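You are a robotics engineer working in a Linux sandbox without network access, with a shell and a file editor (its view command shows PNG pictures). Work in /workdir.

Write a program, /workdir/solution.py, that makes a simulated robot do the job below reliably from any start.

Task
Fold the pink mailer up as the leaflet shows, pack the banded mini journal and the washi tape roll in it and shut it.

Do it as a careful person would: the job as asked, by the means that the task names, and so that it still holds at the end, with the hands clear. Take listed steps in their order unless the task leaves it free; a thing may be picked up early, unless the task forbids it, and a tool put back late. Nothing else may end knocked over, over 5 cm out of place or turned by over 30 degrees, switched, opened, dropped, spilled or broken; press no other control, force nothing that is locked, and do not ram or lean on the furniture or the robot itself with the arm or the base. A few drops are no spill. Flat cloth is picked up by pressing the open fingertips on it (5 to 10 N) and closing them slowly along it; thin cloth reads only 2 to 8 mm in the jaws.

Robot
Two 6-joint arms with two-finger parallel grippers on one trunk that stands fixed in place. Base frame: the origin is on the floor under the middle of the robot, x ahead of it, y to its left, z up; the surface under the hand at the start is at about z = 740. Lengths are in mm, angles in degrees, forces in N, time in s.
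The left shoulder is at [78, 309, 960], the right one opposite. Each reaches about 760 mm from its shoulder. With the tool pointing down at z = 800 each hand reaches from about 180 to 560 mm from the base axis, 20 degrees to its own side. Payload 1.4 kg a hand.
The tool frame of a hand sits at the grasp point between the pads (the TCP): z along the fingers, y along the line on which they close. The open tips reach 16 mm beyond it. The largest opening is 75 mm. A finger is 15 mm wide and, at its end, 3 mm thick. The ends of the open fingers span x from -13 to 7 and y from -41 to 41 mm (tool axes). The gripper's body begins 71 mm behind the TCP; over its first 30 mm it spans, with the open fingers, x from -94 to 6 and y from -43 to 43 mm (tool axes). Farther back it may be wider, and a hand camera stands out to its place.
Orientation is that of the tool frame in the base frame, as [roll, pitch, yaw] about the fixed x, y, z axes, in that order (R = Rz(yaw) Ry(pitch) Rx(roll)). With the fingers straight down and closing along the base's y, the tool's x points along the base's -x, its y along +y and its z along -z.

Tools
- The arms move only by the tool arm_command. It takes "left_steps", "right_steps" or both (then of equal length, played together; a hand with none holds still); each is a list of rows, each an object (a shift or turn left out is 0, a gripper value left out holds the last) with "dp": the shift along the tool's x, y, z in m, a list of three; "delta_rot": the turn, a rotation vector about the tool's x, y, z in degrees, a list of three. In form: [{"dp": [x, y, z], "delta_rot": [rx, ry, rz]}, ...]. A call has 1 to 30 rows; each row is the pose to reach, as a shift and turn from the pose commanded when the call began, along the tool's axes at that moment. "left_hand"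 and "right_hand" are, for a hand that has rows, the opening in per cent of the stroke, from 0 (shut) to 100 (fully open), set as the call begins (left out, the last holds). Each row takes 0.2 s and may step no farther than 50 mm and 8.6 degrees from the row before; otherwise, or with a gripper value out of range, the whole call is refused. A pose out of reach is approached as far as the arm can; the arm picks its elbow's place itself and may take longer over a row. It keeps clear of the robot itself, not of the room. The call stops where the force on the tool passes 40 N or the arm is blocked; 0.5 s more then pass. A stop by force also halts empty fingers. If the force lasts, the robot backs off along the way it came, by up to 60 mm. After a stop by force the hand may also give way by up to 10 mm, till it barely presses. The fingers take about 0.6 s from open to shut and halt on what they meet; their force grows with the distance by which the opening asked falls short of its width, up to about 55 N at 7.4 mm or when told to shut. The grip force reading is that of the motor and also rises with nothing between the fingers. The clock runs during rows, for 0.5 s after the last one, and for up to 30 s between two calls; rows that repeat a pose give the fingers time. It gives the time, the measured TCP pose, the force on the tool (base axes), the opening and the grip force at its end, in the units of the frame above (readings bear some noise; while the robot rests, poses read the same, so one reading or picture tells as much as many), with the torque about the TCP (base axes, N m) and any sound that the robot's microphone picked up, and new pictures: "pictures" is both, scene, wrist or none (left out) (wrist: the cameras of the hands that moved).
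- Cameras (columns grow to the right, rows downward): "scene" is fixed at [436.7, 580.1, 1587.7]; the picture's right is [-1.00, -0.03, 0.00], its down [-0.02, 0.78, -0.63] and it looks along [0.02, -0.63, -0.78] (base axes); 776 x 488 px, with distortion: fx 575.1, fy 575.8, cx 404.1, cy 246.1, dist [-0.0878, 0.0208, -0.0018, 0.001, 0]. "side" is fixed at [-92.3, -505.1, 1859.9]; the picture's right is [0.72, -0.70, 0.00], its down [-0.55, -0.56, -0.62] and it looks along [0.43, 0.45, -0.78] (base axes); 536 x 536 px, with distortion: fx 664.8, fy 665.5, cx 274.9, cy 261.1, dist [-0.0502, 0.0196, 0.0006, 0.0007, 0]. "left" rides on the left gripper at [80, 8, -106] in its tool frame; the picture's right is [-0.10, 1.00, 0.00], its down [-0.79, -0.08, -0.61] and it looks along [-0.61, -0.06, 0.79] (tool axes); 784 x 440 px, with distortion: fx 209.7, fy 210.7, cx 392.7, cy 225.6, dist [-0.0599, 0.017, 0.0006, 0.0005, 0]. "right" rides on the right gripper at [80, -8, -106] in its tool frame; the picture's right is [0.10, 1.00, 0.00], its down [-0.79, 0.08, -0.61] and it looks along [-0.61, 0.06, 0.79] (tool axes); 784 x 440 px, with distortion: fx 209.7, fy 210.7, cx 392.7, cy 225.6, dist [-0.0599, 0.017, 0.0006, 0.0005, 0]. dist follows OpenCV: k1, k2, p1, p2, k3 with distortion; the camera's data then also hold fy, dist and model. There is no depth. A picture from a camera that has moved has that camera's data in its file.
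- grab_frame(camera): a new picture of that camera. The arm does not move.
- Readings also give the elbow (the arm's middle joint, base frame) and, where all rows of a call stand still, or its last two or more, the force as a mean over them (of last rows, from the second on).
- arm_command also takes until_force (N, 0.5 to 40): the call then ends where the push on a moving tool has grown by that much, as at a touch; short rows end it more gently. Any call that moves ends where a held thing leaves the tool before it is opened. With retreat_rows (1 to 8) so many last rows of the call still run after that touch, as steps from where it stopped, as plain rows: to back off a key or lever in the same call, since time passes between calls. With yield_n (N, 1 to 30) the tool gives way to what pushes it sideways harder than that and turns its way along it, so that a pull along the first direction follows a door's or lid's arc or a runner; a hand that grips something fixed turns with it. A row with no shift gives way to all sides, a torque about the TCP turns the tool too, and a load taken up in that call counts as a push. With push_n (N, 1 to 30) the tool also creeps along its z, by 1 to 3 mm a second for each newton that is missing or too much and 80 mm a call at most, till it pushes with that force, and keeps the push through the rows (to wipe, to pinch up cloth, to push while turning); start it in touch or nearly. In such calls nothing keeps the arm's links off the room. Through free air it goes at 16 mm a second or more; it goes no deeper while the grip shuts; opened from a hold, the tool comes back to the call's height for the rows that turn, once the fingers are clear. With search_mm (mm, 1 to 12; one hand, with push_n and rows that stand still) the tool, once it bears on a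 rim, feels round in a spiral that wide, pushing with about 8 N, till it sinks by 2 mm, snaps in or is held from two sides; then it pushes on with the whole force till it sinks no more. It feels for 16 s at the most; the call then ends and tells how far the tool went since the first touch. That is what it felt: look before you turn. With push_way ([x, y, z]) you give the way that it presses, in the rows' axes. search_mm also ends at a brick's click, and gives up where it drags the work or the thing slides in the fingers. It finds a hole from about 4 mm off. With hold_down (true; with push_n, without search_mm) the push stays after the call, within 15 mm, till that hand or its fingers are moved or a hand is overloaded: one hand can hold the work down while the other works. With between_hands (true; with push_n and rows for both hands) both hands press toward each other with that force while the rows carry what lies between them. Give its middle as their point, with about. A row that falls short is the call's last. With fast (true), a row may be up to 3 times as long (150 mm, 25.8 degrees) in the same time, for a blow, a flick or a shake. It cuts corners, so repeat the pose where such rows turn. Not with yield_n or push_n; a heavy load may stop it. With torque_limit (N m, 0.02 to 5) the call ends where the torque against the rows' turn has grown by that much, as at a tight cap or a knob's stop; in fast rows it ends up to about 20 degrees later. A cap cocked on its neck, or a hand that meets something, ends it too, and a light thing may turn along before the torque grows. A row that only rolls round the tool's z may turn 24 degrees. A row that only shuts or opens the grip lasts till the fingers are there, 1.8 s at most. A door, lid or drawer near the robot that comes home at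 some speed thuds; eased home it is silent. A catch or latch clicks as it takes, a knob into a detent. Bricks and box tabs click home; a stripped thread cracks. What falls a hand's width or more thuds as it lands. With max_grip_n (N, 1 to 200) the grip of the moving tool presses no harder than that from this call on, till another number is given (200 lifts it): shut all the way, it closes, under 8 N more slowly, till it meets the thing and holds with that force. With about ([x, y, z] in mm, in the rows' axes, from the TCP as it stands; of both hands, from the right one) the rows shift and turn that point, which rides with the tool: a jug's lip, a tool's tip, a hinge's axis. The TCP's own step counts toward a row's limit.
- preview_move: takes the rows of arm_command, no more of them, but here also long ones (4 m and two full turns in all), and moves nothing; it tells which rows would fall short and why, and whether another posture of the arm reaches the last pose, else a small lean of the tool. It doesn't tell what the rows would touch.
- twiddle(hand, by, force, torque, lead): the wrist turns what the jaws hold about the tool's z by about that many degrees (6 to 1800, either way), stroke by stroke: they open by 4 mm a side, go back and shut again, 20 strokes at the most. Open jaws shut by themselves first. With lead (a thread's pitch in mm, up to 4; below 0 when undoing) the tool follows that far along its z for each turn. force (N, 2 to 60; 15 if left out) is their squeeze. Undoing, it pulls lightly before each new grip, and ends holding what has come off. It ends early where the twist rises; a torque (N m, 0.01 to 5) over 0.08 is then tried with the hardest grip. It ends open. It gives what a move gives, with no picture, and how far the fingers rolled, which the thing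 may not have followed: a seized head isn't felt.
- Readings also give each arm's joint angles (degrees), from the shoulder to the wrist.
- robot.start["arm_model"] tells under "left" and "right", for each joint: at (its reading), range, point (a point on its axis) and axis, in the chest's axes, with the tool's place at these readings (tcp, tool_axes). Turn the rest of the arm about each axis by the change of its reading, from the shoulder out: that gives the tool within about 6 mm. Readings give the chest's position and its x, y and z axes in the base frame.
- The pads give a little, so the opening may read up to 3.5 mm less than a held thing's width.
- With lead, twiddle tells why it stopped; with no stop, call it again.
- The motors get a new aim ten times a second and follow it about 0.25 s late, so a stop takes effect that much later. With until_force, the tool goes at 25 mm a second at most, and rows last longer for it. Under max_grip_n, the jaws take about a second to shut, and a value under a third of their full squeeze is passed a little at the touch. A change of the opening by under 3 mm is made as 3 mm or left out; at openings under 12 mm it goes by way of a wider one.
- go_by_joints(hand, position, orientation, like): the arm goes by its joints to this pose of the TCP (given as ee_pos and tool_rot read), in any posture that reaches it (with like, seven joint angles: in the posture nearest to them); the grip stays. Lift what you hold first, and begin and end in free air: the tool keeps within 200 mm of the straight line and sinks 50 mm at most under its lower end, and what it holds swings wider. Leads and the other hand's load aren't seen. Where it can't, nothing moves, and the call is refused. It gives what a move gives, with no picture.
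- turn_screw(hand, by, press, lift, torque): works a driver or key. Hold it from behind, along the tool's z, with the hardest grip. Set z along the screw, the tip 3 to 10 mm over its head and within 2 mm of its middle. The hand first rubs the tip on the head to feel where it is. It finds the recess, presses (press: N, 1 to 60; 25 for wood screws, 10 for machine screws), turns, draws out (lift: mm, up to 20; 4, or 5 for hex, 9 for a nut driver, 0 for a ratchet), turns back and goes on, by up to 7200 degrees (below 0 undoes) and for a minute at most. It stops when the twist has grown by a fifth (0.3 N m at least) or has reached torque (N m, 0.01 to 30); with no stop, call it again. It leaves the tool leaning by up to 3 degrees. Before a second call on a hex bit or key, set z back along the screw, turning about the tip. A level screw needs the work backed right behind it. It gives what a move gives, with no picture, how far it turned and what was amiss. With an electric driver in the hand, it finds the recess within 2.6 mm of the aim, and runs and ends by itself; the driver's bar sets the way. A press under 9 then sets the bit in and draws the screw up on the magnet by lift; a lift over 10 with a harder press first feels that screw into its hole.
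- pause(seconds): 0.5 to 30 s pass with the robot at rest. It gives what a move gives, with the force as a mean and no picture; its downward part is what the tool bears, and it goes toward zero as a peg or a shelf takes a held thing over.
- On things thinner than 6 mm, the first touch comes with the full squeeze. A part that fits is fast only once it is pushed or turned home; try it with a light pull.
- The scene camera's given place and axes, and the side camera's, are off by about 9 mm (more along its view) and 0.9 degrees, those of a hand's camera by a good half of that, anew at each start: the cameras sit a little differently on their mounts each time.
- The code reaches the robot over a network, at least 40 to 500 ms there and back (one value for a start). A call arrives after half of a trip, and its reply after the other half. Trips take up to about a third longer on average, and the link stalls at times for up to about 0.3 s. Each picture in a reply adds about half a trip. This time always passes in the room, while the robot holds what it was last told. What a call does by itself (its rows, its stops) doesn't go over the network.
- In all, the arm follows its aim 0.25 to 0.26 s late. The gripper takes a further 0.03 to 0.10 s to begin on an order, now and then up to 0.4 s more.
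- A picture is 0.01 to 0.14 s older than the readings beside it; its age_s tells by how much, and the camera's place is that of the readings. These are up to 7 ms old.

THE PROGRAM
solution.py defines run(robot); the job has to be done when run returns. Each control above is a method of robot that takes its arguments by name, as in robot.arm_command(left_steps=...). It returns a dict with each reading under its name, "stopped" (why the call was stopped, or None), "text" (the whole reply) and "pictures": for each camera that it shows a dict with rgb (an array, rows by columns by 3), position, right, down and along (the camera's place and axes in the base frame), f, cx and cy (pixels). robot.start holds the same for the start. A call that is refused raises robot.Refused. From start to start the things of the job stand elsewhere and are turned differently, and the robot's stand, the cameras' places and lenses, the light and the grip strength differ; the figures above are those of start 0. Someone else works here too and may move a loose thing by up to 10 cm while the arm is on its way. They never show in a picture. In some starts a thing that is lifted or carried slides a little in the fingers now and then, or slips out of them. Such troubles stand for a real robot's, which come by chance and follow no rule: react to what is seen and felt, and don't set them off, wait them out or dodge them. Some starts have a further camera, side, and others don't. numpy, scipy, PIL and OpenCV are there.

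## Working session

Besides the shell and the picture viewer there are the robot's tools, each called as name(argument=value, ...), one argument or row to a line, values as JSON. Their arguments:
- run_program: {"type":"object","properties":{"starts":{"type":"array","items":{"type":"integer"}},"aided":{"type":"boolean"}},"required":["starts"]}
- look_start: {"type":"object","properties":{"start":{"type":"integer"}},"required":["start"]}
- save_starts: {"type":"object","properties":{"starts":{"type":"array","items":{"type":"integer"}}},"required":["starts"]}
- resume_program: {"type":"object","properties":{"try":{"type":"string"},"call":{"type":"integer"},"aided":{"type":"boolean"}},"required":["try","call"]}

Start 0 reads:
time: 0.0
left_ee_pos: [284.8, 430.6, 1004.5]
left_tool_rot: [179.0, -0.1, -180.0]
left_contact_force: [-0.1, -0.2, 0.4]
left_torque: [0.02, 0.02, 0.03]
left_width: 75.1
left_finger_force: 0.0
left_joint angles: [-25.4, 5.7, 0.0, 93.1, 80.9, 90.9, -25.4]
left_elbow: [102.0, 320.0, 1223.1]
right_ee_pos: [378.3, -224.3, 952.1]
right_tool_rot: [179.5, 0.3, 179.9]
right_contact_force: [-0.3, 0.3, 0.2]
right_torque: [-0.01, -0.03, 0.01]
right_width: 75.1
right_finger_force: 0.0
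right_joint angles: [11.6, 21.5, 0.0, 85.2, 72.9, 89.6, 11.7]
right_elbow: [173.9, -276.1, 1205.9]
chest position: [0.1, -0.1, 959.8]
chest axes: [[1.0, 0.0, 0.0], [0.0, 1.0, 0.0], [0.0, 0.0, 1.0]]
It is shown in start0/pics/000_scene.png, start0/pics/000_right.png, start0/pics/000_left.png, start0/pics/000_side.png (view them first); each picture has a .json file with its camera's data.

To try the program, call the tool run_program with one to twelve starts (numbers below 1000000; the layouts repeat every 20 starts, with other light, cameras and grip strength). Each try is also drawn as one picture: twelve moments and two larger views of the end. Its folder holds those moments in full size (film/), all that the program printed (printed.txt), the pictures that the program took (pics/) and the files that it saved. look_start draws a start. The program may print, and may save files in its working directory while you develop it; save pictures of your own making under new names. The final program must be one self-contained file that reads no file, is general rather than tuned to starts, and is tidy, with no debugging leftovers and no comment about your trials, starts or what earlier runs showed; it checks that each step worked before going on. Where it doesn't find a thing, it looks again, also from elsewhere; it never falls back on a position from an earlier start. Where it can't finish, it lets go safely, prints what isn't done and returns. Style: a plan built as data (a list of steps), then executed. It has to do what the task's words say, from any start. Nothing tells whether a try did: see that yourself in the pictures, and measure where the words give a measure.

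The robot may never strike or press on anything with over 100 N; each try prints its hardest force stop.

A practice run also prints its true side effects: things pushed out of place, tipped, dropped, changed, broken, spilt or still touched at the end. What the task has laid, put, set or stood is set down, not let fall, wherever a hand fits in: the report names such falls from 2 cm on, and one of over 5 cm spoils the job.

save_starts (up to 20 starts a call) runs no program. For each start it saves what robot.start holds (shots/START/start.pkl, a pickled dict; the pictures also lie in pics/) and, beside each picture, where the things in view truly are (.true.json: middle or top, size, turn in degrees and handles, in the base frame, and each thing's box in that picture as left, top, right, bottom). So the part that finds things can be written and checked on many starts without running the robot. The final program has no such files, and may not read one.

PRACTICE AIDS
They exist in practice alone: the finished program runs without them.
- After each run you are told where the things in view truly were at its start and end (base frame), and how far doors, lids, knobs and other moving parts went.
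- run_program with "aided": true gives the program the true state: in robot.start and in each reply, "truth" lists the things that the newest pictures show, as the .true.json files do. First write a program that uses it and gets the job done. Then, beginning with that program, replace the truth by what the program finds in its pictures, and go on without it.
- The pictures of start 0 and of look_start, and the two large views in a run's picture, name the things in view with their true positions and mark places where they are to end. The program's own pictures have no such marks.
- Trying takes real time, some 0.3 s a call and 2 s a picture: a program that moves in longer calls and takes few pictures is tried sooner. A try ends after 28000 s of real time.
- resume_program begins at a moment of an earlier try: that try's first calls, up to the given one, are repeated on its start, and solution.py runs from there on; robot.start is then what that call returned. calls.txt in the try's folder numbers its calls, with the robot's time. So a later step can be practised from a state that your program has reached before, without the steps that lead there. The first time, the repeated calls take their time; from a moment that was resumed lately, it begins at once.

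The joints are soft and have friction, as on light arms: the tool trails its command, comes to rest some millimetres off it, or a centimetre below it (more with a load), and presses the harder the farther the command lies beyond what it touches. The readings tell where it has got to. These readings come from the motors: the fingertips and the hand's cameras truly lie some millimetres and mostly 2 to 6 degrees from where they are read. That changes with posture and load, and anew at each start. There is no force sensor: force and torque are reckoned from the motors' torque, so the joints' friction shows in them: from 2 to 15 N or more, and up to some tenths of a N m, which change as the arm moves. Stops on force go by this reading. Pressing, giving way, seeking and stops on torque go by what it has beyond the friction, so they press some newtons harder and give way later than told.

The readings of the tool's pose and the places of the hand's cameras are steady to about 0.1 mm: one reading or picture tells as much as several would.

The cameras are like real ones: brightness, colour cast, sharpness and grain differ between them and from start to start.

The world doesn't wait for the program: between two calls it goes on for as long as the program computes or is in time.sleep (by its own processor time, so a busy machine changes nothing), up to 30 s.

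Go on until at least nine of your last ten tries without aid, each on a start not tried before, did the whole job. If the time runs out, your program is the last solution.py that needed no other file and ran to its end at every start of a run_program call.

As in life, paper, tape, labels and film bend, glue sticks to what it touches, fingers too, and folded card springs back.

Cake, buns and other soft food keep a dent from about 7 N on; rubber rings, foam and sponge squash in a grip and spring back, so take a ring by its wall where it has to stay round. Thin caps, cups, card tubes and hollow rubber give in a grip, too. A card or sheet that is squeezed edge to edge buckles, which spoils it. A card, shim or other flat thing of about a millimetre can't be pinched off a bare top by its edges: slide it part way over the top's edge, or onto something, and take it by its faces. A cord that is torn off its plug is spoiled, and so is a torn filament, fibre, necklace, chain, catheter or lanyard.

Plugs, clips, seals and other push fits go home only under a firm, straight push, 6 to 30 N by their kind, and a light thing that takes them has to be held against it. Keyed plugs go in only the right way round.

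```bash
cd /workdir; ls -laR . | head -60; cat start0/pics/*.json | head -150; nproc; free -g; python3 -c "import cv2, scipy, numpy; print(cv2.__version__, scipy.__version__, numpy.__version__)"; pip list 2>/dev/null
```

```text
.:
total 16
drwxr-xr-x  4 agent agent 4096 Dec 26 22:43 .
drwxr-xr-x 22 root  root  4096 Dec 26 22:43 ..
drwxr-xr-x  2 agent agent 4096 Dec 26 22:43 pics
drwxr-xr-x  3 agent agent 4096 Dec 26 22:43 start0

./pics:
total 8
drwxr-xr-x 2 agent agent 4096 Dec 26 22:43 .
drwxr-xr-x 4 agent agent 4096 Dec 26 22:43 ..

./start0:
total 12
drwxr-xr-x 3 agent agent 4096 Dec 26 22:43 .
drwxr-xr-x 4 agent agent 4096 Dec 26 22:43 ..
drwxr-xr-x 2 agent agent 4096 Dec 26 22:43 pics

./start0/pics:
total 1852
drwxr-xr-x 2 agent agent   4096 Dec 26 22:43 .
drwxr-xr-x 3 agent agent   4096 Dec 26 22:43 ..
-rw-r--r-- 1 agent agent    272 Jan  1  1970 000_left.json
-rw-r--r-- 1 agent agent 438525 Jan  1  1970 000_left.png
-rw-r--r-- 1 agent agent    271 Jan  1  1970 000_right.json
-rw-r--r-- 1 agent agent 445543 Jan  1  1970 000_right.png
-rw-r--r-- 1 agent agent    275 Jan  1  1970 000_scene.json
-rw-r--r-- 1 agent agent 536469 Jan  1  1970 000_scene.png
-rw-r--r-- 1 agent agent    274 Jan  1  1970 000_side.json
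-rw-r--r-- 1 agent agent 444476 Jan  1  1970 000_side.png
{"position": [206.5, 436.8, 1110.4], "right": [0.0974, 0.9951, 0.0174], "down": [0.7873, -0.0877, 0.6103], "along": [0.6088, -0.0458, -0.792], "f": 209.7, "cx": 392.7, "cy": 225.6, "fy": 210.7, "dist": [-0.0599, 0.017, 0.0006, 0.0005, 0], "model": "radial", "age_s": 0.03}{"position": [298.0, -233.5, 1057.9], "right": [-0.0963, 0.9953, 0.008], "down": [0.7837, 0.071, 0.617], "along": [0.6135, 0.0657, -0.7869], "f": 209.7, "cx": 392.7, "cy": 225.6, "fy": 210.7, "dist": [-0.0599, 0.017, 0.0006, 0.0005, 0], "model": "radial", "age_s": 0.032}{"position": [436.7, 580.1, 1587.7], "right": [-0.9997, -0.0252, 0.0], "down": [-0.0197, 0.7794, -0.6263], "along": [0.0158, -0.6261, -0.7796], "f": 575.1, "cx": 404.1, "cy": 246.1, "fy": 575.8, "dist": [-0.0878, 0.0208, -0.0018, 0.001, 0], "model": "radial", "age_s": 0.086}{"position": [-92.3, -505.1, 1859.9], "right": [0.7157, -0.6984, 0.0], "down": [-0.5464, -0.5599, -0.6228], "along": [0.435, 0.4458, -0.7823], "f": 664.8, "cx": 274.9, "cy": 261.1, "fy": 665.5, "dist": [-0.0502, 0.0196, 0.0006, 0.0007, 0], "model": "radial", "age_s": 0.115}2
               total        used        free      shared  buff/cache   available
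Mem:               3           0           3           0           0           3
Swap:              0           0           0
4.12.0 1.16.1 2.3.5
```

View /workdir/start0/pics/000_scene.png

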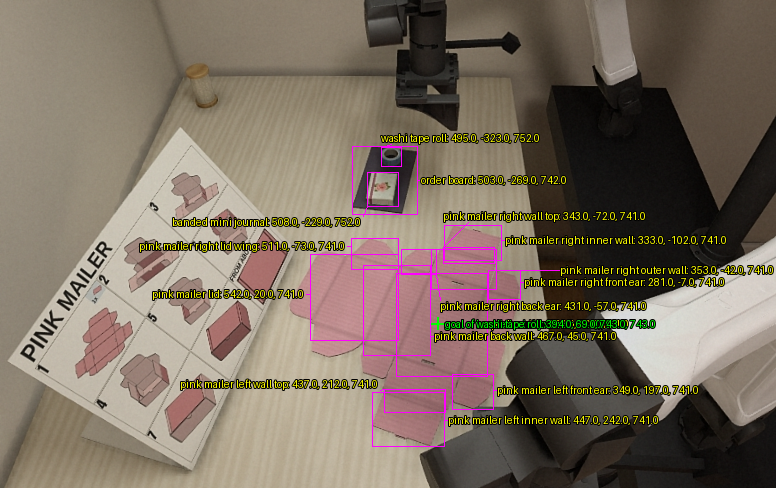

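View /workdir/start0/pics/000_right.png

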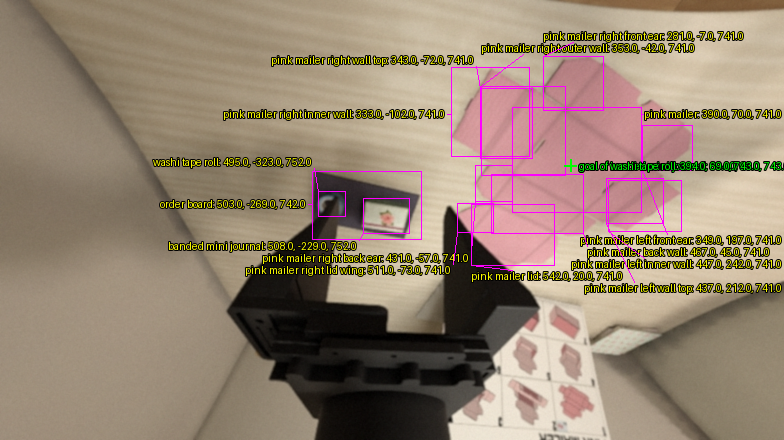

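View /workdir/start0/pics/000_left.png

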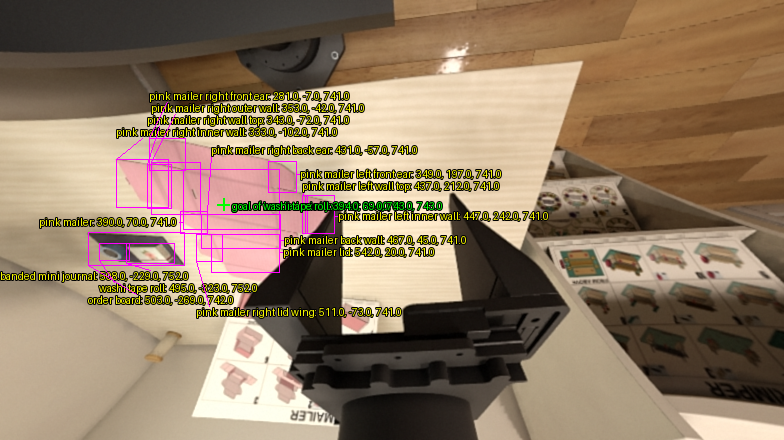

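View /workdir/start0/pics/000_side.png

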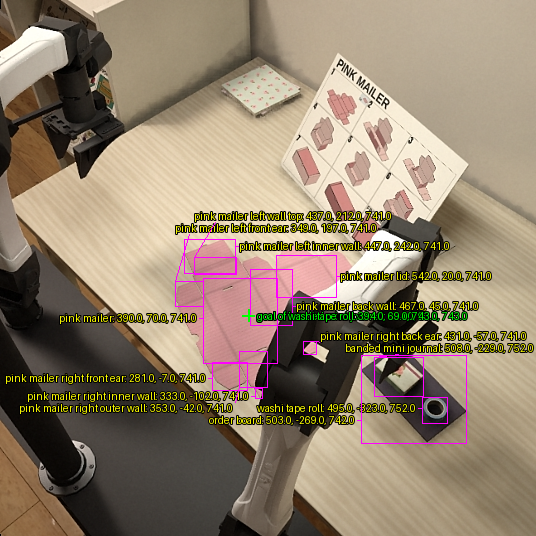

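save_starts(
  starts=[0,1,2,3,4,5,6,7,8,9,10,11,12,13,14,15,16,17,18,19],
)

```text
shots/0: start.pkl, pics/000_scene.true.json, pics/000_right.true.json, pics/000_left.true.json, pics/000_side.true.json
shots/1: start.pkl, pics/000_scene.true.json, pics/000_right.true.json, pics/000_left.true.json, pics/000_side.true.json
shots/2: start.pkl, pics/000_scene.true.json, pics/000_right.true.json, pics/000_left.true.json, pics/000_side.true.json
shots/3: start.pkl, pics/000_scene.true.json, pics/000_right.true.json, pics/000_left.true.json, pics/000_side.true.json
shots/4: start.pkl, pics/000_scene.true.json, pics/000_right.true.json, pics/000_left.true.json, pics/000_side.true.json
shots/5: start.pkl, pics/000_scene.true.json, pics/000_right.true.json, pics/000_left.true.json, pics/000_side.true.json
shots/6: start.pkl, pics/000_scene.true.json, pics/000_right.true.json, pics/000_left.true.json, pics/000_side.true.json
shots/7: start.pkl, pics/000_scene.true.json, pics/000_right.true.json, pics/000_left.true.json, pics/000_side.true.json
shots/8: start.pkl, pics/000_scene.true.json, pics/000_right.true.json, pics/000_left.true.json, pics/000_side.true.json
shots/9: start.pkl, pics/000_scene.true.json, pics/000_right.true.json, pics/000_left.true.json, pics/000_side.true.json
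shots/10: start.pkl, pics/000_scene.true.json, pics/000_right.true.json, pics/000_left.true.json, pics/000_side.true.json
shots/11: start.pkl, pics/000_scene.true.json, pics/000_right.true.json, pics/000_left.true.json, pics/000_side.true.json
shots/12: start.pkl, pics/000_scene.true.json, pics/000_right.true.json, pics/000_left.true.json, pics/000_side.true.json
shots/13: start.pkl, pics/000_scene.true.json, pics/000_right.true.json, pics/000_left.true.json, pics/000_side.true.json
shots/14: start.pkl, pics/000_scene.true.json, pics/000_right.true.json, pics/000_left.true.json, pics/000_side.true.json
shots/15: start.pkl, pics/000_scene.true.json, pics/000_right.true.json, pics/000_left.true.json, pics/000_side.true.json
shots/16: start.pkl, pics/000_scene.true.json, pics/000_right.true.json, pics/000_left.true.json, pics/000_side.true.json
shots/17: start.pkl, pics/000_scene.true.json, pics/000_right.true.json, pics/000_left.true.json, pics/000_side.true.json
shots/18: start.pkl, pics/000_scene.true.json, pics/000_right.true.json, pics/000_left.true.json, pics/000_side.true.json
shots/19: start.pkl, pics/000_scene.true.json, pics/000_right.true.json, pics/000_left.true.json, pics/000_side.true.json
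```

```bash
cd /workdir; ls shots/0 shots/0/pics; cat shots/0/pics/000_scene.true.json; echo; python3 -c "
import pickle
d=pickle.load(open('shots/0/start.pkl','rb'))
for k,v in d.items():
    if k=='pictures':
        for c,p in v.items(): print(c,{a:(b if a!='rgb' else b.shape) for a,b in p.items()})
    else: print(k,repr(v))
"
```

```text
shots/0:
pics
start.pkl

shots/0/pics:
000_left.json
000_left.png
000_left.true.json
000_right.json
000_right.png
000_right.true.json
000_scene.json
000_scene.png
000_scene.true.json
000_side.json
000_side.png
000_side.true.json
{"time_s": 0.0, "things": [{"name": "pink mailer", "centre": [390.0, 70.0, 741.0], "size": [176.0, 103.0, 3.0], "yaw": -108.0, "tilt": 0, "foot_top_z": [740.0, 743.0], "box": [396, 273, 487, 376]}, {"name": "banded mini journal", "centre": [508.0, -229.0, 752.0], "size": [53.0, 74.0, 16.0], "yaw": -5.0, "tilt": 0, "foot_top_z": [744.0, 760.0], "box": [367, 172, 398, 206]}, {"name": "pink mailer inside", "top": [394.0, 69.0, 743.0], "size": [132.0, 76.0], "yaw": -108.0}, {"name": "washi tape roll", "centre": [495.0, -323.0, 752.0], "size": [42.0, 42.0, 16.0], "yaw": 171.0, "tilt": 0, "foot_top_z": [744.0, 760.0], "box": [381, 147, 401, 166]}, {"name": "order board", "centre": [503.0, -269.0, 742.0], "size": [100.0, 180.0, 4.0], "yaw": -9.0, "tilt": 0, "foot_top_z": [740.0, 744.0], "box": [352, 146, 417, 214]}, {"name": "pink mailer right inner wall", "centre": [333.0, -102.0, 741.0], "handles": [[327.0, -122.0, 741.0]], "moves": "turns", "axis": [-0.95, 0.31, 0.0], "pivot": [342.0, -75.0, 741.0], "now": -0.0, "shut_open": [90.0, 0.0], "box": [444, 225, 501, 260]}, {"name": "pink mailer right wall top", "centre": [343.0, -72.0, 741.0], "moves": "turns", "axis": [-0.95, 0.31, 0.0], "pivot": [344.0, -69.0, 741.0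], "now": -0.0, "shut_open": [90.0, 0.0], "box": [443, 247, 494, 263]}, {"name": "pink mailer right back ear", "centre": [431.0, -57.0, 741.0], "handles": [[422.0, -72.0, 741.0]], "moves": "turns", "axis": [-0.95, 0.31, 0.0], "pivot": [441.0, -36.0, 741.0], "now": 0.0, "shut_open": [90.0, 0.0], "box": [401, 249, 436, 274]}, {"name": "pink mailer right outer wall", "centre": [353.0, -42.0, 741.0], "moves": "turns", "axis": [-0.95, 0.31, 0.0], "pivot": [362.0, -14.0, 741.0], "now": -0.0, "shut_open": [90.0, 0.0], "box": [431, 249, 496, 289]}, {"name": "pink mailer right lid wing", "centre": [511.0, -73.0, 741.0], "handles": [[514.0, -96.0, 741.0]], "moves": "turns", "axis": [-0.95, 0.31, 0.0], "pivot": [516.0, -53.0, 741.0], "now": 0.0, "shut_open": [90.0, 0.0], "box": [351, 238, 398, 269]}, {"name": "pink mailer right front ear", "centre": [281.0, -7.0, 741.0], "handles": [[280.0, -24.0, 741.0]], "moves": "turns", "axis": [-0.95, 0.31, 0.0], "pivot": [286.0, 15.0, 741.0], "now": -0.0, "shut_open": [90.0, 0.0], "box": [488, 270, 520, 299]}, {"name": "pink mailer left front ear", "centre": [349.0, 197.0, 741.0], "handles": [[358.0, 212.0, 741.0]], "moves": "turns", "axis": [0.95, -0.31, 0.0], "pivot": [340.0, 176.0, 741.0], "now": -0.0, "shut_open": [90.0, 0.0], "box": [452, 374, 493, 409]}, {"name": "pink mailer back wall", "centre": [467.0, 45.0, 741.0], "moves": "turns", "axis": [-0.31, -0.95, 0.0], "pivot": [439.0, 54.0, 741.0], "now": -0.0, "shut_open": [90.0, 0.0], "box": [363, 265, 430, 355]}, {"name": "pink mailer left inner wall", "centre": [447.0, 242.0, 741.0], "handles": [[454.0, 262.0, 741.0]], "moves": "turns", "axis": [0.95, -0.31, 0.0], "pivot": [438.0, 215.0, 741.0], "now": -0.0, "shut_open": [90.0, 0.0], "box": [372, 392, 444, 446]}, {"name": "pink mailer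 lid", "centre": [542.0, 20.0, 741.0], "moves": "turns", "axis": [-0.31, -0.95, 0.0], "pivot": [494.0, 35.0, 741.0], "now": -0.0, "shut_open": [90.0, 0.0], "box": [310, 254, 398, 340]}, {"name": "pink mailer left wall top", "centre": [437.0, 212.0, 741.0], "moves": "turns", "axis": [0.95, -0.31, 0.0], "pivot": [436.0, 209.0, 741.0], "now": -0.0, "shut_open": [90.0, 0.0], "box": [384, 389, 445, 412]}]}
stopped None
text 'time: 0.0\nleft_ee_pos: [284.8, 430.6, 1004.5]\nleft_tool_rot: [179.0, -0.1, -180.0]\nleft_contact_force: [-0.1, -0.2, 0.4]\nleft_torque: [0.02, 0.02, 0.03]\nleft_width: 75.1\nleft_finger_force: 0.0\nleft_joint angles: [-25.4, 5.7, 0.0, 93.1, 80.9, 90.9, -25.4]\nleft_elbow: [102.0, 320.0, 1223.1]\nright_ee_pos: [378.3, -224.3, 952.1]\nright_tool_rot: [179.5, 0.3, 179.9]\nright_contact_force: [-0.3, 0.3, 0.2]\nright_torque: [-0.01, -0.03, 0.01]\nright_width: 75.1\nright_finger_force: 0.0\nright_joint angles: [11.6, 21.5, 0.0, 85.2, 72.9, 89.6, 11.7]\nright_elbow: [173.9, -276.1, 1205.9]\nchest position: [0.1, -0.1, 959.8]\nchest axes: [[1.0, 0.0, 0.0], [0.0, 1.0, 0.0], [0.0, 0.0, 1.0]]'
time 0.0
left_ee_pos [284.8, 430.6, 1004.5]
left_tool_rot [179.0, -0.1, -180.0]
left_contact_force [-0.1, -0.2, 0.4]
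left_torque [0.02, 0.02, 0.03]
left_width 75.1
left_finger_force 0.0
left_joint angles [-25.4, 5.7, 0.0, 93.1, 80.9, 90.9, -25.4]
left_elbow [102.0, 320.0, 1223.1]
right_ee_pos [378.3, -224.3, 952.1]
right_tool_rot [179.5, 0.3, 179.9]
right_contact_force [-0.3, 0.3, 0.2]
right_torque [-0.01, -0.03, 0.01]
right_width 75.1
right_finger_force 0.0
right_joint angles [11.6, 21.5, 0.0, 85.2, 72.9, 89.6, 11.7]
right_elbow [173.9, -276.1, 1205.9]
chest position [0.1, -0.1, 959.8]
chest axes [[1.0, 0.0, 0.0], [0.0, 1.0, 0.0], [0.0, 0.0, 1.0]]
scene {'position': array([ 436.7,  580.1, 1587.7]), 'right': array([-0.9997, -0.0252,  0.    ]), 'down': array([-0.0197,  0.7794, -0.6263]), 'along': array([ 0.0158, -0.6261, -0.7796]), 'f': 575.1, 'cx': 404.1, 'cy': 246.1, 'fy': 575.8, 'dist': array([-0.0878,  0.0208, -0.0018,  0.001 ,  0.    ]), 'model': 'radial', 'age_s': 0.086, 'rgb': (488, 776, 3)}
right {'position': array([ 298. , -233.5, 1057.9]), 'right': array([-0.0963,  0.9953,  0.008 ]), 'down': array([0.7837, 0.071 , 0.617 ]), 'along': array([ 0.6135,  0.0657, -0.7869]), 'f': 209.7, 'cx': 392.7, 'cy': 225.6, 'fy': 210.7, 'dist': array([-0.0599,  0.017 ,  0.0006,  0.0005,  0.    ]), 'model': 'radial', 'age_s': 0.032, 'rgb': (440, 784, 3)}
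left {'position': array([ 206.5,  436.8, 1110.4]), 'right': array([0.0974, 0.9951, 0.0174]), 'down': array([ 0.7873, -0.0877,  0.6103]), 'along': array([ 0.6088, -0.0458, -0.792 ]), 'f': 209.7, 'cx': 392.7, 'cy': 225.6, 'fy': 210.7, 'dist': array([-0.0599,  0.017 ,  0.0006,  0.0005,  0.    ]), 'model': 'radial', 'age_s': 0.03, 'rgb': (440, 784, 3)}
side {'position': array([ -92.3, -505.1, 1859.9]), 'right': array([ 0.7157, -0.6984,  0.    ]), 'down': array([-0.5464, -0.5599, -0.6228]), 'along': array([ 0.435 ,  0.4458, -0.7823]), 'f': 664.8, 'cx': 274.9, 'cy': 261.1, 'fy': 665.5, 'dist': array([-0.0502,  0.0196,  0.0006,  0.0007,  0.    ]), 'model': 'radial', 'age_s': 0.115, 'rgb': (536, 536, 3)}
arm_model {'left': {'at': [-25.39, 5.67, 0.0, 93.06, 80.91, 90.95, -25.41], 'range': [[-148.0, 173.0], [-88.0, 118.0], [0.0, 0.0], [2.0, 175.0], [-88.0, 88.0], [2.0, 178.0], [-118.0, 118.0]], 'point': [[60.0, 300.0, -40.9], [78.1, 308.6, 0.0], [78.1, 308.6, 0.0], [101.6, 319.7, 262.7], [328.6, 427.5, 284.8], [364.7, 444.6, 211.1], [329.0, 428.3, 175.5]], 'axis': [[0.0, 0.0, -1.0], [-0.4288, 0.9034, 0.0], [0.0, 0.0, 0.0], [-0.4288, 0.9034, 0.0], [-0.4288, 0.9034, 0.0], [0.9034, 0.4288, 0.0062], [0.0014, -0.0176, 0.9998]], 'slides': [False, False, False, False, False, False, False], 'tcp': [284.8, 430.6, 44.6], 'tool_axes': [[-1.0, 0.0002, 0.0014], [0.0002, 0.9998, 0.0176], [-0.0014, 0.0176, -0.9998]]}, 'right': {'at': [11.63, 21.49, 0.0, 85.24, 72.92, 89.56, 11.69], 'range': [[-148.0, 173.0], [-88.0, 118.0], [0.0, 0.0], [2.0, 175.0], [-88.0, 88.0], [2.0, 178.0], [-118.0, 118.0]], 'point': [[60.0, -300.0, -40.9], [79.6, -295.9, 0.0], [79.6, -295.9, 0.0], [174.3, -276.4, 245.7], [421.0, -225.7, 232.6], [460.2, -217.6, 158.9], [421.7, -225.3, 123.3]], 'axis': [[0.0, 0.0, 1.0], [-0.2016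, 0.9795, 0.0], [0.0, 0.0, 0.0], [-0.2016, 0.9795, 0.0], [-0.2016, 0.9795, 0.0], [-0.9795, -0.2016, -0.0063], [0.0046, 0.0088, -1.0]], 'slides': [False, False, False, False, False, False, False], 'tcp': [378.3, -224.1, -7.9], 'tool_axes': [[-1.0, 0.0011, -0.0046], [0.0011, 1.0, 0.0088], [0.0046, 0.0088, -1.0]]}}
```

View /workdir/shots/0/pics/000_scene.png

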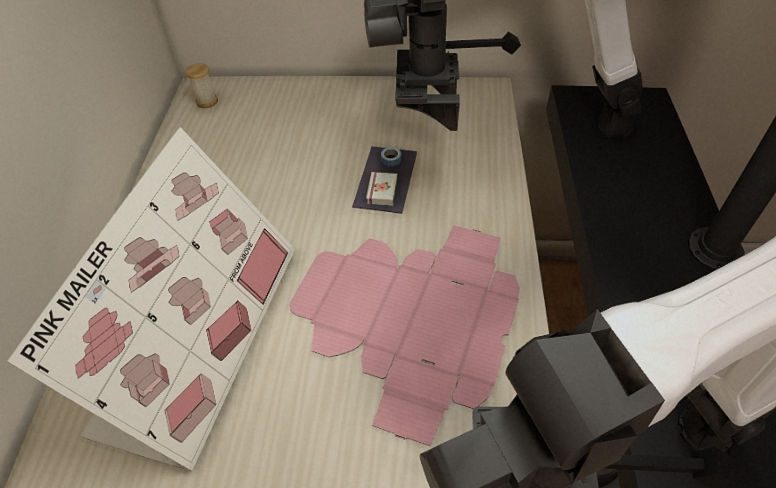

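```bash
cd /workdir; mkdir -p v; python3 -c "
import cv2, numpy as np
ims=[]
for s in range(20):
    im=cv2.imread(f'shots/{s}/pics/000_scene.png'); print(im.shape)
    im=cv2.resize(im,(776,488))
    cv2.putText(im,str(s),(10,30),0,1,(0,255,255),2)
    ims.append(im)
for k in range(0,20,6):
    g=ims[k:k+6]
    while len(g)<6: g.append(np.zeros_like(ims[0]))
    cv2.imwrite(f'v/all{k//6}.png',np.vstack([np.hstack(g[i:i+2]) for i in (0,2,4)]))
"
python3 -c "
import json,pickle
for s in range(20):
    T={}
    for c in ('scene','side','left','right'):
        try:
            for t in json.load(open(f'/workdir/shots/{s}/pics/000_{c}.true.json'))['things']: T[t['name']]=t
        except Exception as e: pass
    d=pickle.load(open(f'/workdir/shots/{s}/start.pkl','rb'))
    print(s,[ (n[:12],T[n].get('centre'),T[n]['size'],T[n]['yaw']) for n in ('pink mailer','banded mini journal','washi tape roll') if n in T], [n for n in T if not n.startswith('pink') and n not in ('banded mini journal','washi tape roll')], list(d['pictures']), d['pictures']['scene']['position'])
"
```

```text
(488, 776, 3)
(488, 776, 3)
(488, 776, 3)
(488, 776, 3)
(488, 776, 3)
(488, 776, 3)
(488, 776, 3)
(488, 776, 3)
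(488, 776, 3)
(488, 776, 3)
(488, 776, 3)
(488, 776, 3)
(488, 776, 3)
(488, 776, 3)
(488, 776, 3)
(488, 776, 3)
(488, 776, 3)
(488, 776, 3)
(488, 776, 3)
(488, 776, 3)
0 [('pink mailer', [390.0, 70.0, 741.0], [176.0, 103.0, 3.0], -108.0), ('banded mini ', [508.0, -229.0, 752.0], [53.0, 74.0, 16.0], -5.0), ('washi tape r', [495.0, -323.0, 752.0], [42.0, 42.0, 16.0], 171.0)] ['order board'] ['scene', 'right', 'left', 'side'] [ 436.7  580.1 1587.7]
1 [('pink mailer', [373.0, 236.0, 741.0], [176.0, 103.0, 3.0], -127.0), ('banded mini ', [391.0, -109.0, 752.0], [53.0, 74.0, 16.0], 63.0), ('washi tape r', [473.0, -158.0, 752.0], [42.0, 42.0, 16.0], -121.0)] [] ['scene', 'right', 'left', 'side'] [  11.7  887.1 1709.7]
2 [('pink mailer', [291.0, 130.0, 741.0], [176.0, 103.0, 3.0], -55.0), ('banded mini ', [221.0, -142.0, 752.0], [53.0, 74.0, 16.0], 58.0), ('washi tape r', [298.0, -198.0, 752.0], [42.0, 42.0, 16.0], -126.0)] [] ['scene', 'right', 'left', 'side'] [ 179.1  979.6 1691.6]
3 [('pink mailer', [379.0, -17.0, 741.0], [176.0, 103.0, 3.0], -102.0), ('banded mini ', [346.0, -327.0, 752.0], [53.0, 74.0, 16.0], 100.0), ('washi tape r', [440.0, -317.0, 752.0], [42.0, 42.0, 16.0], -84.0)] ['order board'] ['scene', 'right', 'left', 'side'] [ 218.6  623.4 1401.8]
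4 [('pink mailer', [291.0, 92.0, 741.0], [176.0, 103.0, 3.0], -105.0), ('banded mini ', [354.0, -211.0, 752.0], [53.0, 74.0, 16.0], 8.0), ('washi tape r', [361.0, -305.0, 752.0], [42.0, 42.0, 16.0], -176.0)] [] ['scene', 'right', 'left', 'side'] [  94.7  949.4 1615.4]
5 [('pink mailer', [305.0, 217.0, 741.0], [176.0, 103.0, 3.0], -126.0), ('banded mini ', [369.0, -140.0, 752.0], [53.0, 74.0, 16.0], -81.0), ('washi tape r', [275.0, -148.0, 752.0], [42.0, 42.0, 16.0], 95.0)] [] ['scene', 'right', 'left', 'side'] [ 157.4 1100.3 1512.8]
6 [('pink mailer', [235.0, 214.0, 741.0], [176.0, 103.0, 3.0], -99.0), ('banded mini ', [289.0, -144.0, 752.0], [53.0, 74.0, 16.0], 150.0), ('washi tape r', [342.0, -66.0, 752.0], [42.0, 42.0, 16.0], -34.0)] [] ['scene', 'right', 'left', 'side'] [ 293.7  703.1 1495.8]
7 [('pink mailer', [325.0, 184.0, 741.0], [176.0, 103.0, 3.0], -60.0), ('banded mini ', [488.0, -197.0, 752.0], [53.0, 74.0, 16.0], 176.0), ('washi tape r', [501.0, -103.0, 752.0], [42.0, 42.0, 16.0], -8.0)] [] ['scene', 'right', 'left', 'side'] [ -71.6  903.9 1676.1]
8 [('pink mailer', [328.0, 178.0, 741.0], [176.0, 103.0, 3.0], -75.0), ('banded mini ', [370.0, -188.0, 752.0], [53.0, 74.0, 16.0], 176.0), ('washi tape r', [383.0, -94.0, 752.0], [42.0, 42.0, 16.0], -8.0)] ['order board'] ['scene', 'right', 'left', 'side'] [-129.9  922.3 1639.2]
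9 [('pink mailer', [312.0, 171.0, 741.0], [176.0, 103.0, 3.0], -74.0), ('banded mini ', [383.0, -154.0, 752.0], [53.0, 74.0, 16.0], 143.0), ('washi tape r', [445.0, -81.0, 752.0], [42.0, 42.0, 16.0], -41.0)] [] ['scene', 'right', 'left', 'side'] [ 185.4  661.3 1544.8]
10 [('pink mailer', [364.0, 108.0, 741.0], [176.0, 103.0, 3.0], -19.0), ('banded mini ', [519.0, -88.0, 752.0], [53.0, 74.0, 16.0], 65.0), ('washi tape r', [603.0, -133.0, 752.0], [42.0, 42.0, 16.0], -119.0)] [] ['scene', 'right', 'left', 'side'] [ 961.9   71.5 1627.2]
11 [('pink mailer', [382.0, 48.0, 741.0], [176.0, 103.0, 3.0], -107.0), ('banded mini ', [411.0, -214.0, 752.0], [53.0, 74.0, 16.0], -72.0), ('washi tape r', [319.0, -238.0, 752.0], [42.0, 42.0, 16.0], 104.0)] ['order board'] ['scene', 'right', 'left', 'side'] [  82.3  674.2 1323.6]
12 [('pink mailer', [401.0, 212.0, 741.0], [176.0, 103.0, 3.0], -120.0), ('banded mini ', [343.0, -159.0, 752.0], [53.0, 74.0, 16.0], 146.0), ('washi tape r', [400.0, -84.0, 752.0], [42.0, 42.0, 16.0], -38.0)] [] ['scene', 'right', 'left', 'side'] [ 129.2  669.  1556.6]
13 [('pink mailer', [341.0, 152.0, 741.0], [176.0, 103.0, 3.0], -84.0), ('banded mini ', [378.0, -201.0, 752.0], [53.0, 74.0, 16.0], -91.0), ('washi tape r', [283.0, -193.0, 752.0], [42.0, 42.0, 16.0], 85.0)] ['order board'] ['scene', 'right', 'left', 'side'] [ 818.1  340.2 1574. ]
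14 [('pink mailer', [407.0, 151.0, 741.0], [176.0, 103.0, 3.0], -72.0), ('banded mini ', [505.0, -134.0, 752.0], [53.0, 74.0, 16.0], 132.0), ('washi tape r', [580.0, -75.0, 752.0], [42.0, 42.0, 16.0], -52.0)] ['order board'] ['scene', 'right', 'left', 'side'] [  55.6 1036.9 1548.4]
15 [('pink mailer', [297.0, 228.0, 741.0], [176.0, 103.0, 3.0], -97.0), ('banded mini ', [347.0, -95.0, 752.0], [53.0, 74.0, 16.0], -21.0), ('washi tape r', [307.0, -181.0, 752.0], [42.0, 42.0, 16.0], 155.0)] ['order board'] ['scene', 'right', 'left', 'side'] [ -30.4  784.5 1352.2]
16 [('pink mailer', [428.0, 204.0, 742.0], [176.0, 103.0, 3.0], -94.0), ('banded mini ', [411.0, -140.0, 752.0], [53.0, 74.0, 16.0], -138.0), ('washi tape r', [353.0, -65.0, 752.0], [42.0, 42.0, 16.0], 38.0)] ['order board'] ['scene', 'right', 'left', 'side'] [ 168.5  679.4 1476.8]
17 [('pink mailer', [381.0, 169.0, 741.0], [176.0, 103.0, 3.0], -66.0), ('banded mini ', [385.0, -198.0, 752.0], [53.0, 74.0, 16.0], -177.0), ('washi tape r', [386.0, -103.0, 752.0], [42.0, 42.0, 16.0], -1.0)] ['order board'] ['scene', 'right', 'left', 'side'] [ 172.8  641.6 1542.9]
18 [('pink mailer', [335.0, 160.0, 741.0], [176.0, 103.0, 3.0], -117.0), ('banded mini ', [419.0, -138.0, 752.0], [53.0, 74.0, 16.0], 116.0), ('washi tape r', [507.0, -102.0, 752.0], [42.0, 42.0, 16.0], -68.0)] ['order board'] ['scene', 'right', 'left', 'side'] [  31.8  542.2 1472.9]
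19 [('pink mailer', [260.0, 226.0, 741.0], [176.0, 103.0, 3.0], -88.0), ('banded mini ', [219.0, -68.0, 752.0], [53.0, 74.0, 16.0], 83.0), ('washi tape r', [312.0, -86.0, 752.0], [42.0, 42.0, 16.0], -101.0)] ['order board'] ['scene', 'right', 'left', 'side'] [ 178.7  815.8 1469.7]
```

View /workdir/v/all0.png

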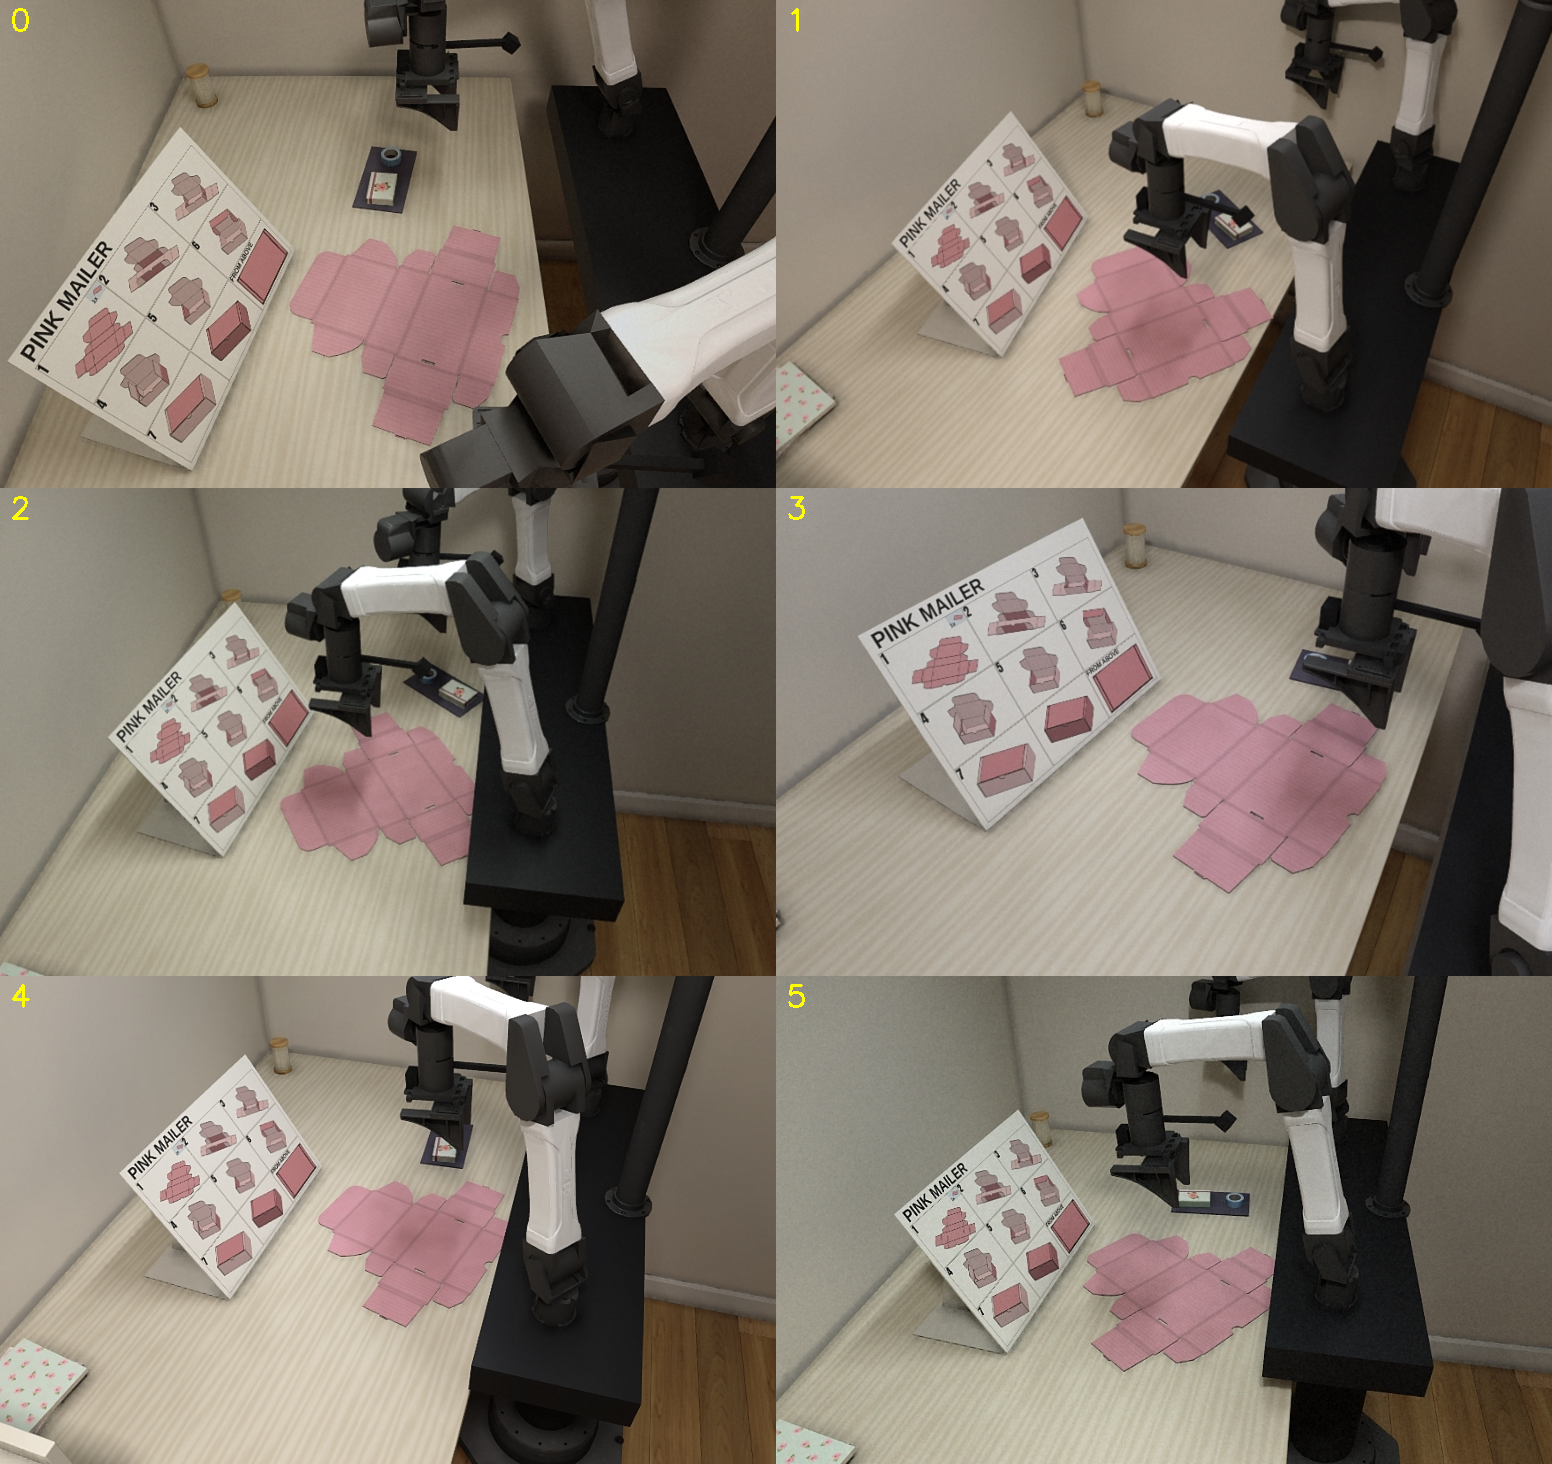

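```bash
cd /workdir; python3 -c "
import cv2, numpy as np
ims=[]
for s in range(6,20):
    im=cv2.imread(f'shots/{s}/pics/000_scene.png')
    im=cv2.resize(im,(517,325),interpolation=cv2.INTER_AREA)
    cv2.putText(im,str(s),(10,30),0,1,(0,255,255),2)
    ims.append(im)
ims.append(np.zeros_like(ims[0]))
cv2.imwrite('v/all1.png',np.vstack([np.hstack(ims[i:i+3]) for i in range(0,15,3)]))
im=cv2.imread('shots/3/pics/000_scene.png')
src=np.float32([[82,147],[306,29],[388,196],[210,341]]); dst=np.float32([[0,0],[1400,0],[1400,1200],[0,1200]])
cv2.imwrite('v/leaf.png',cv2.warpPerspective(im,cv2.getPerspectiveTransform(src,dst),(1400,1200),flags=cv2.INTER_CUBIC))
"

```

```text
(no output)
```

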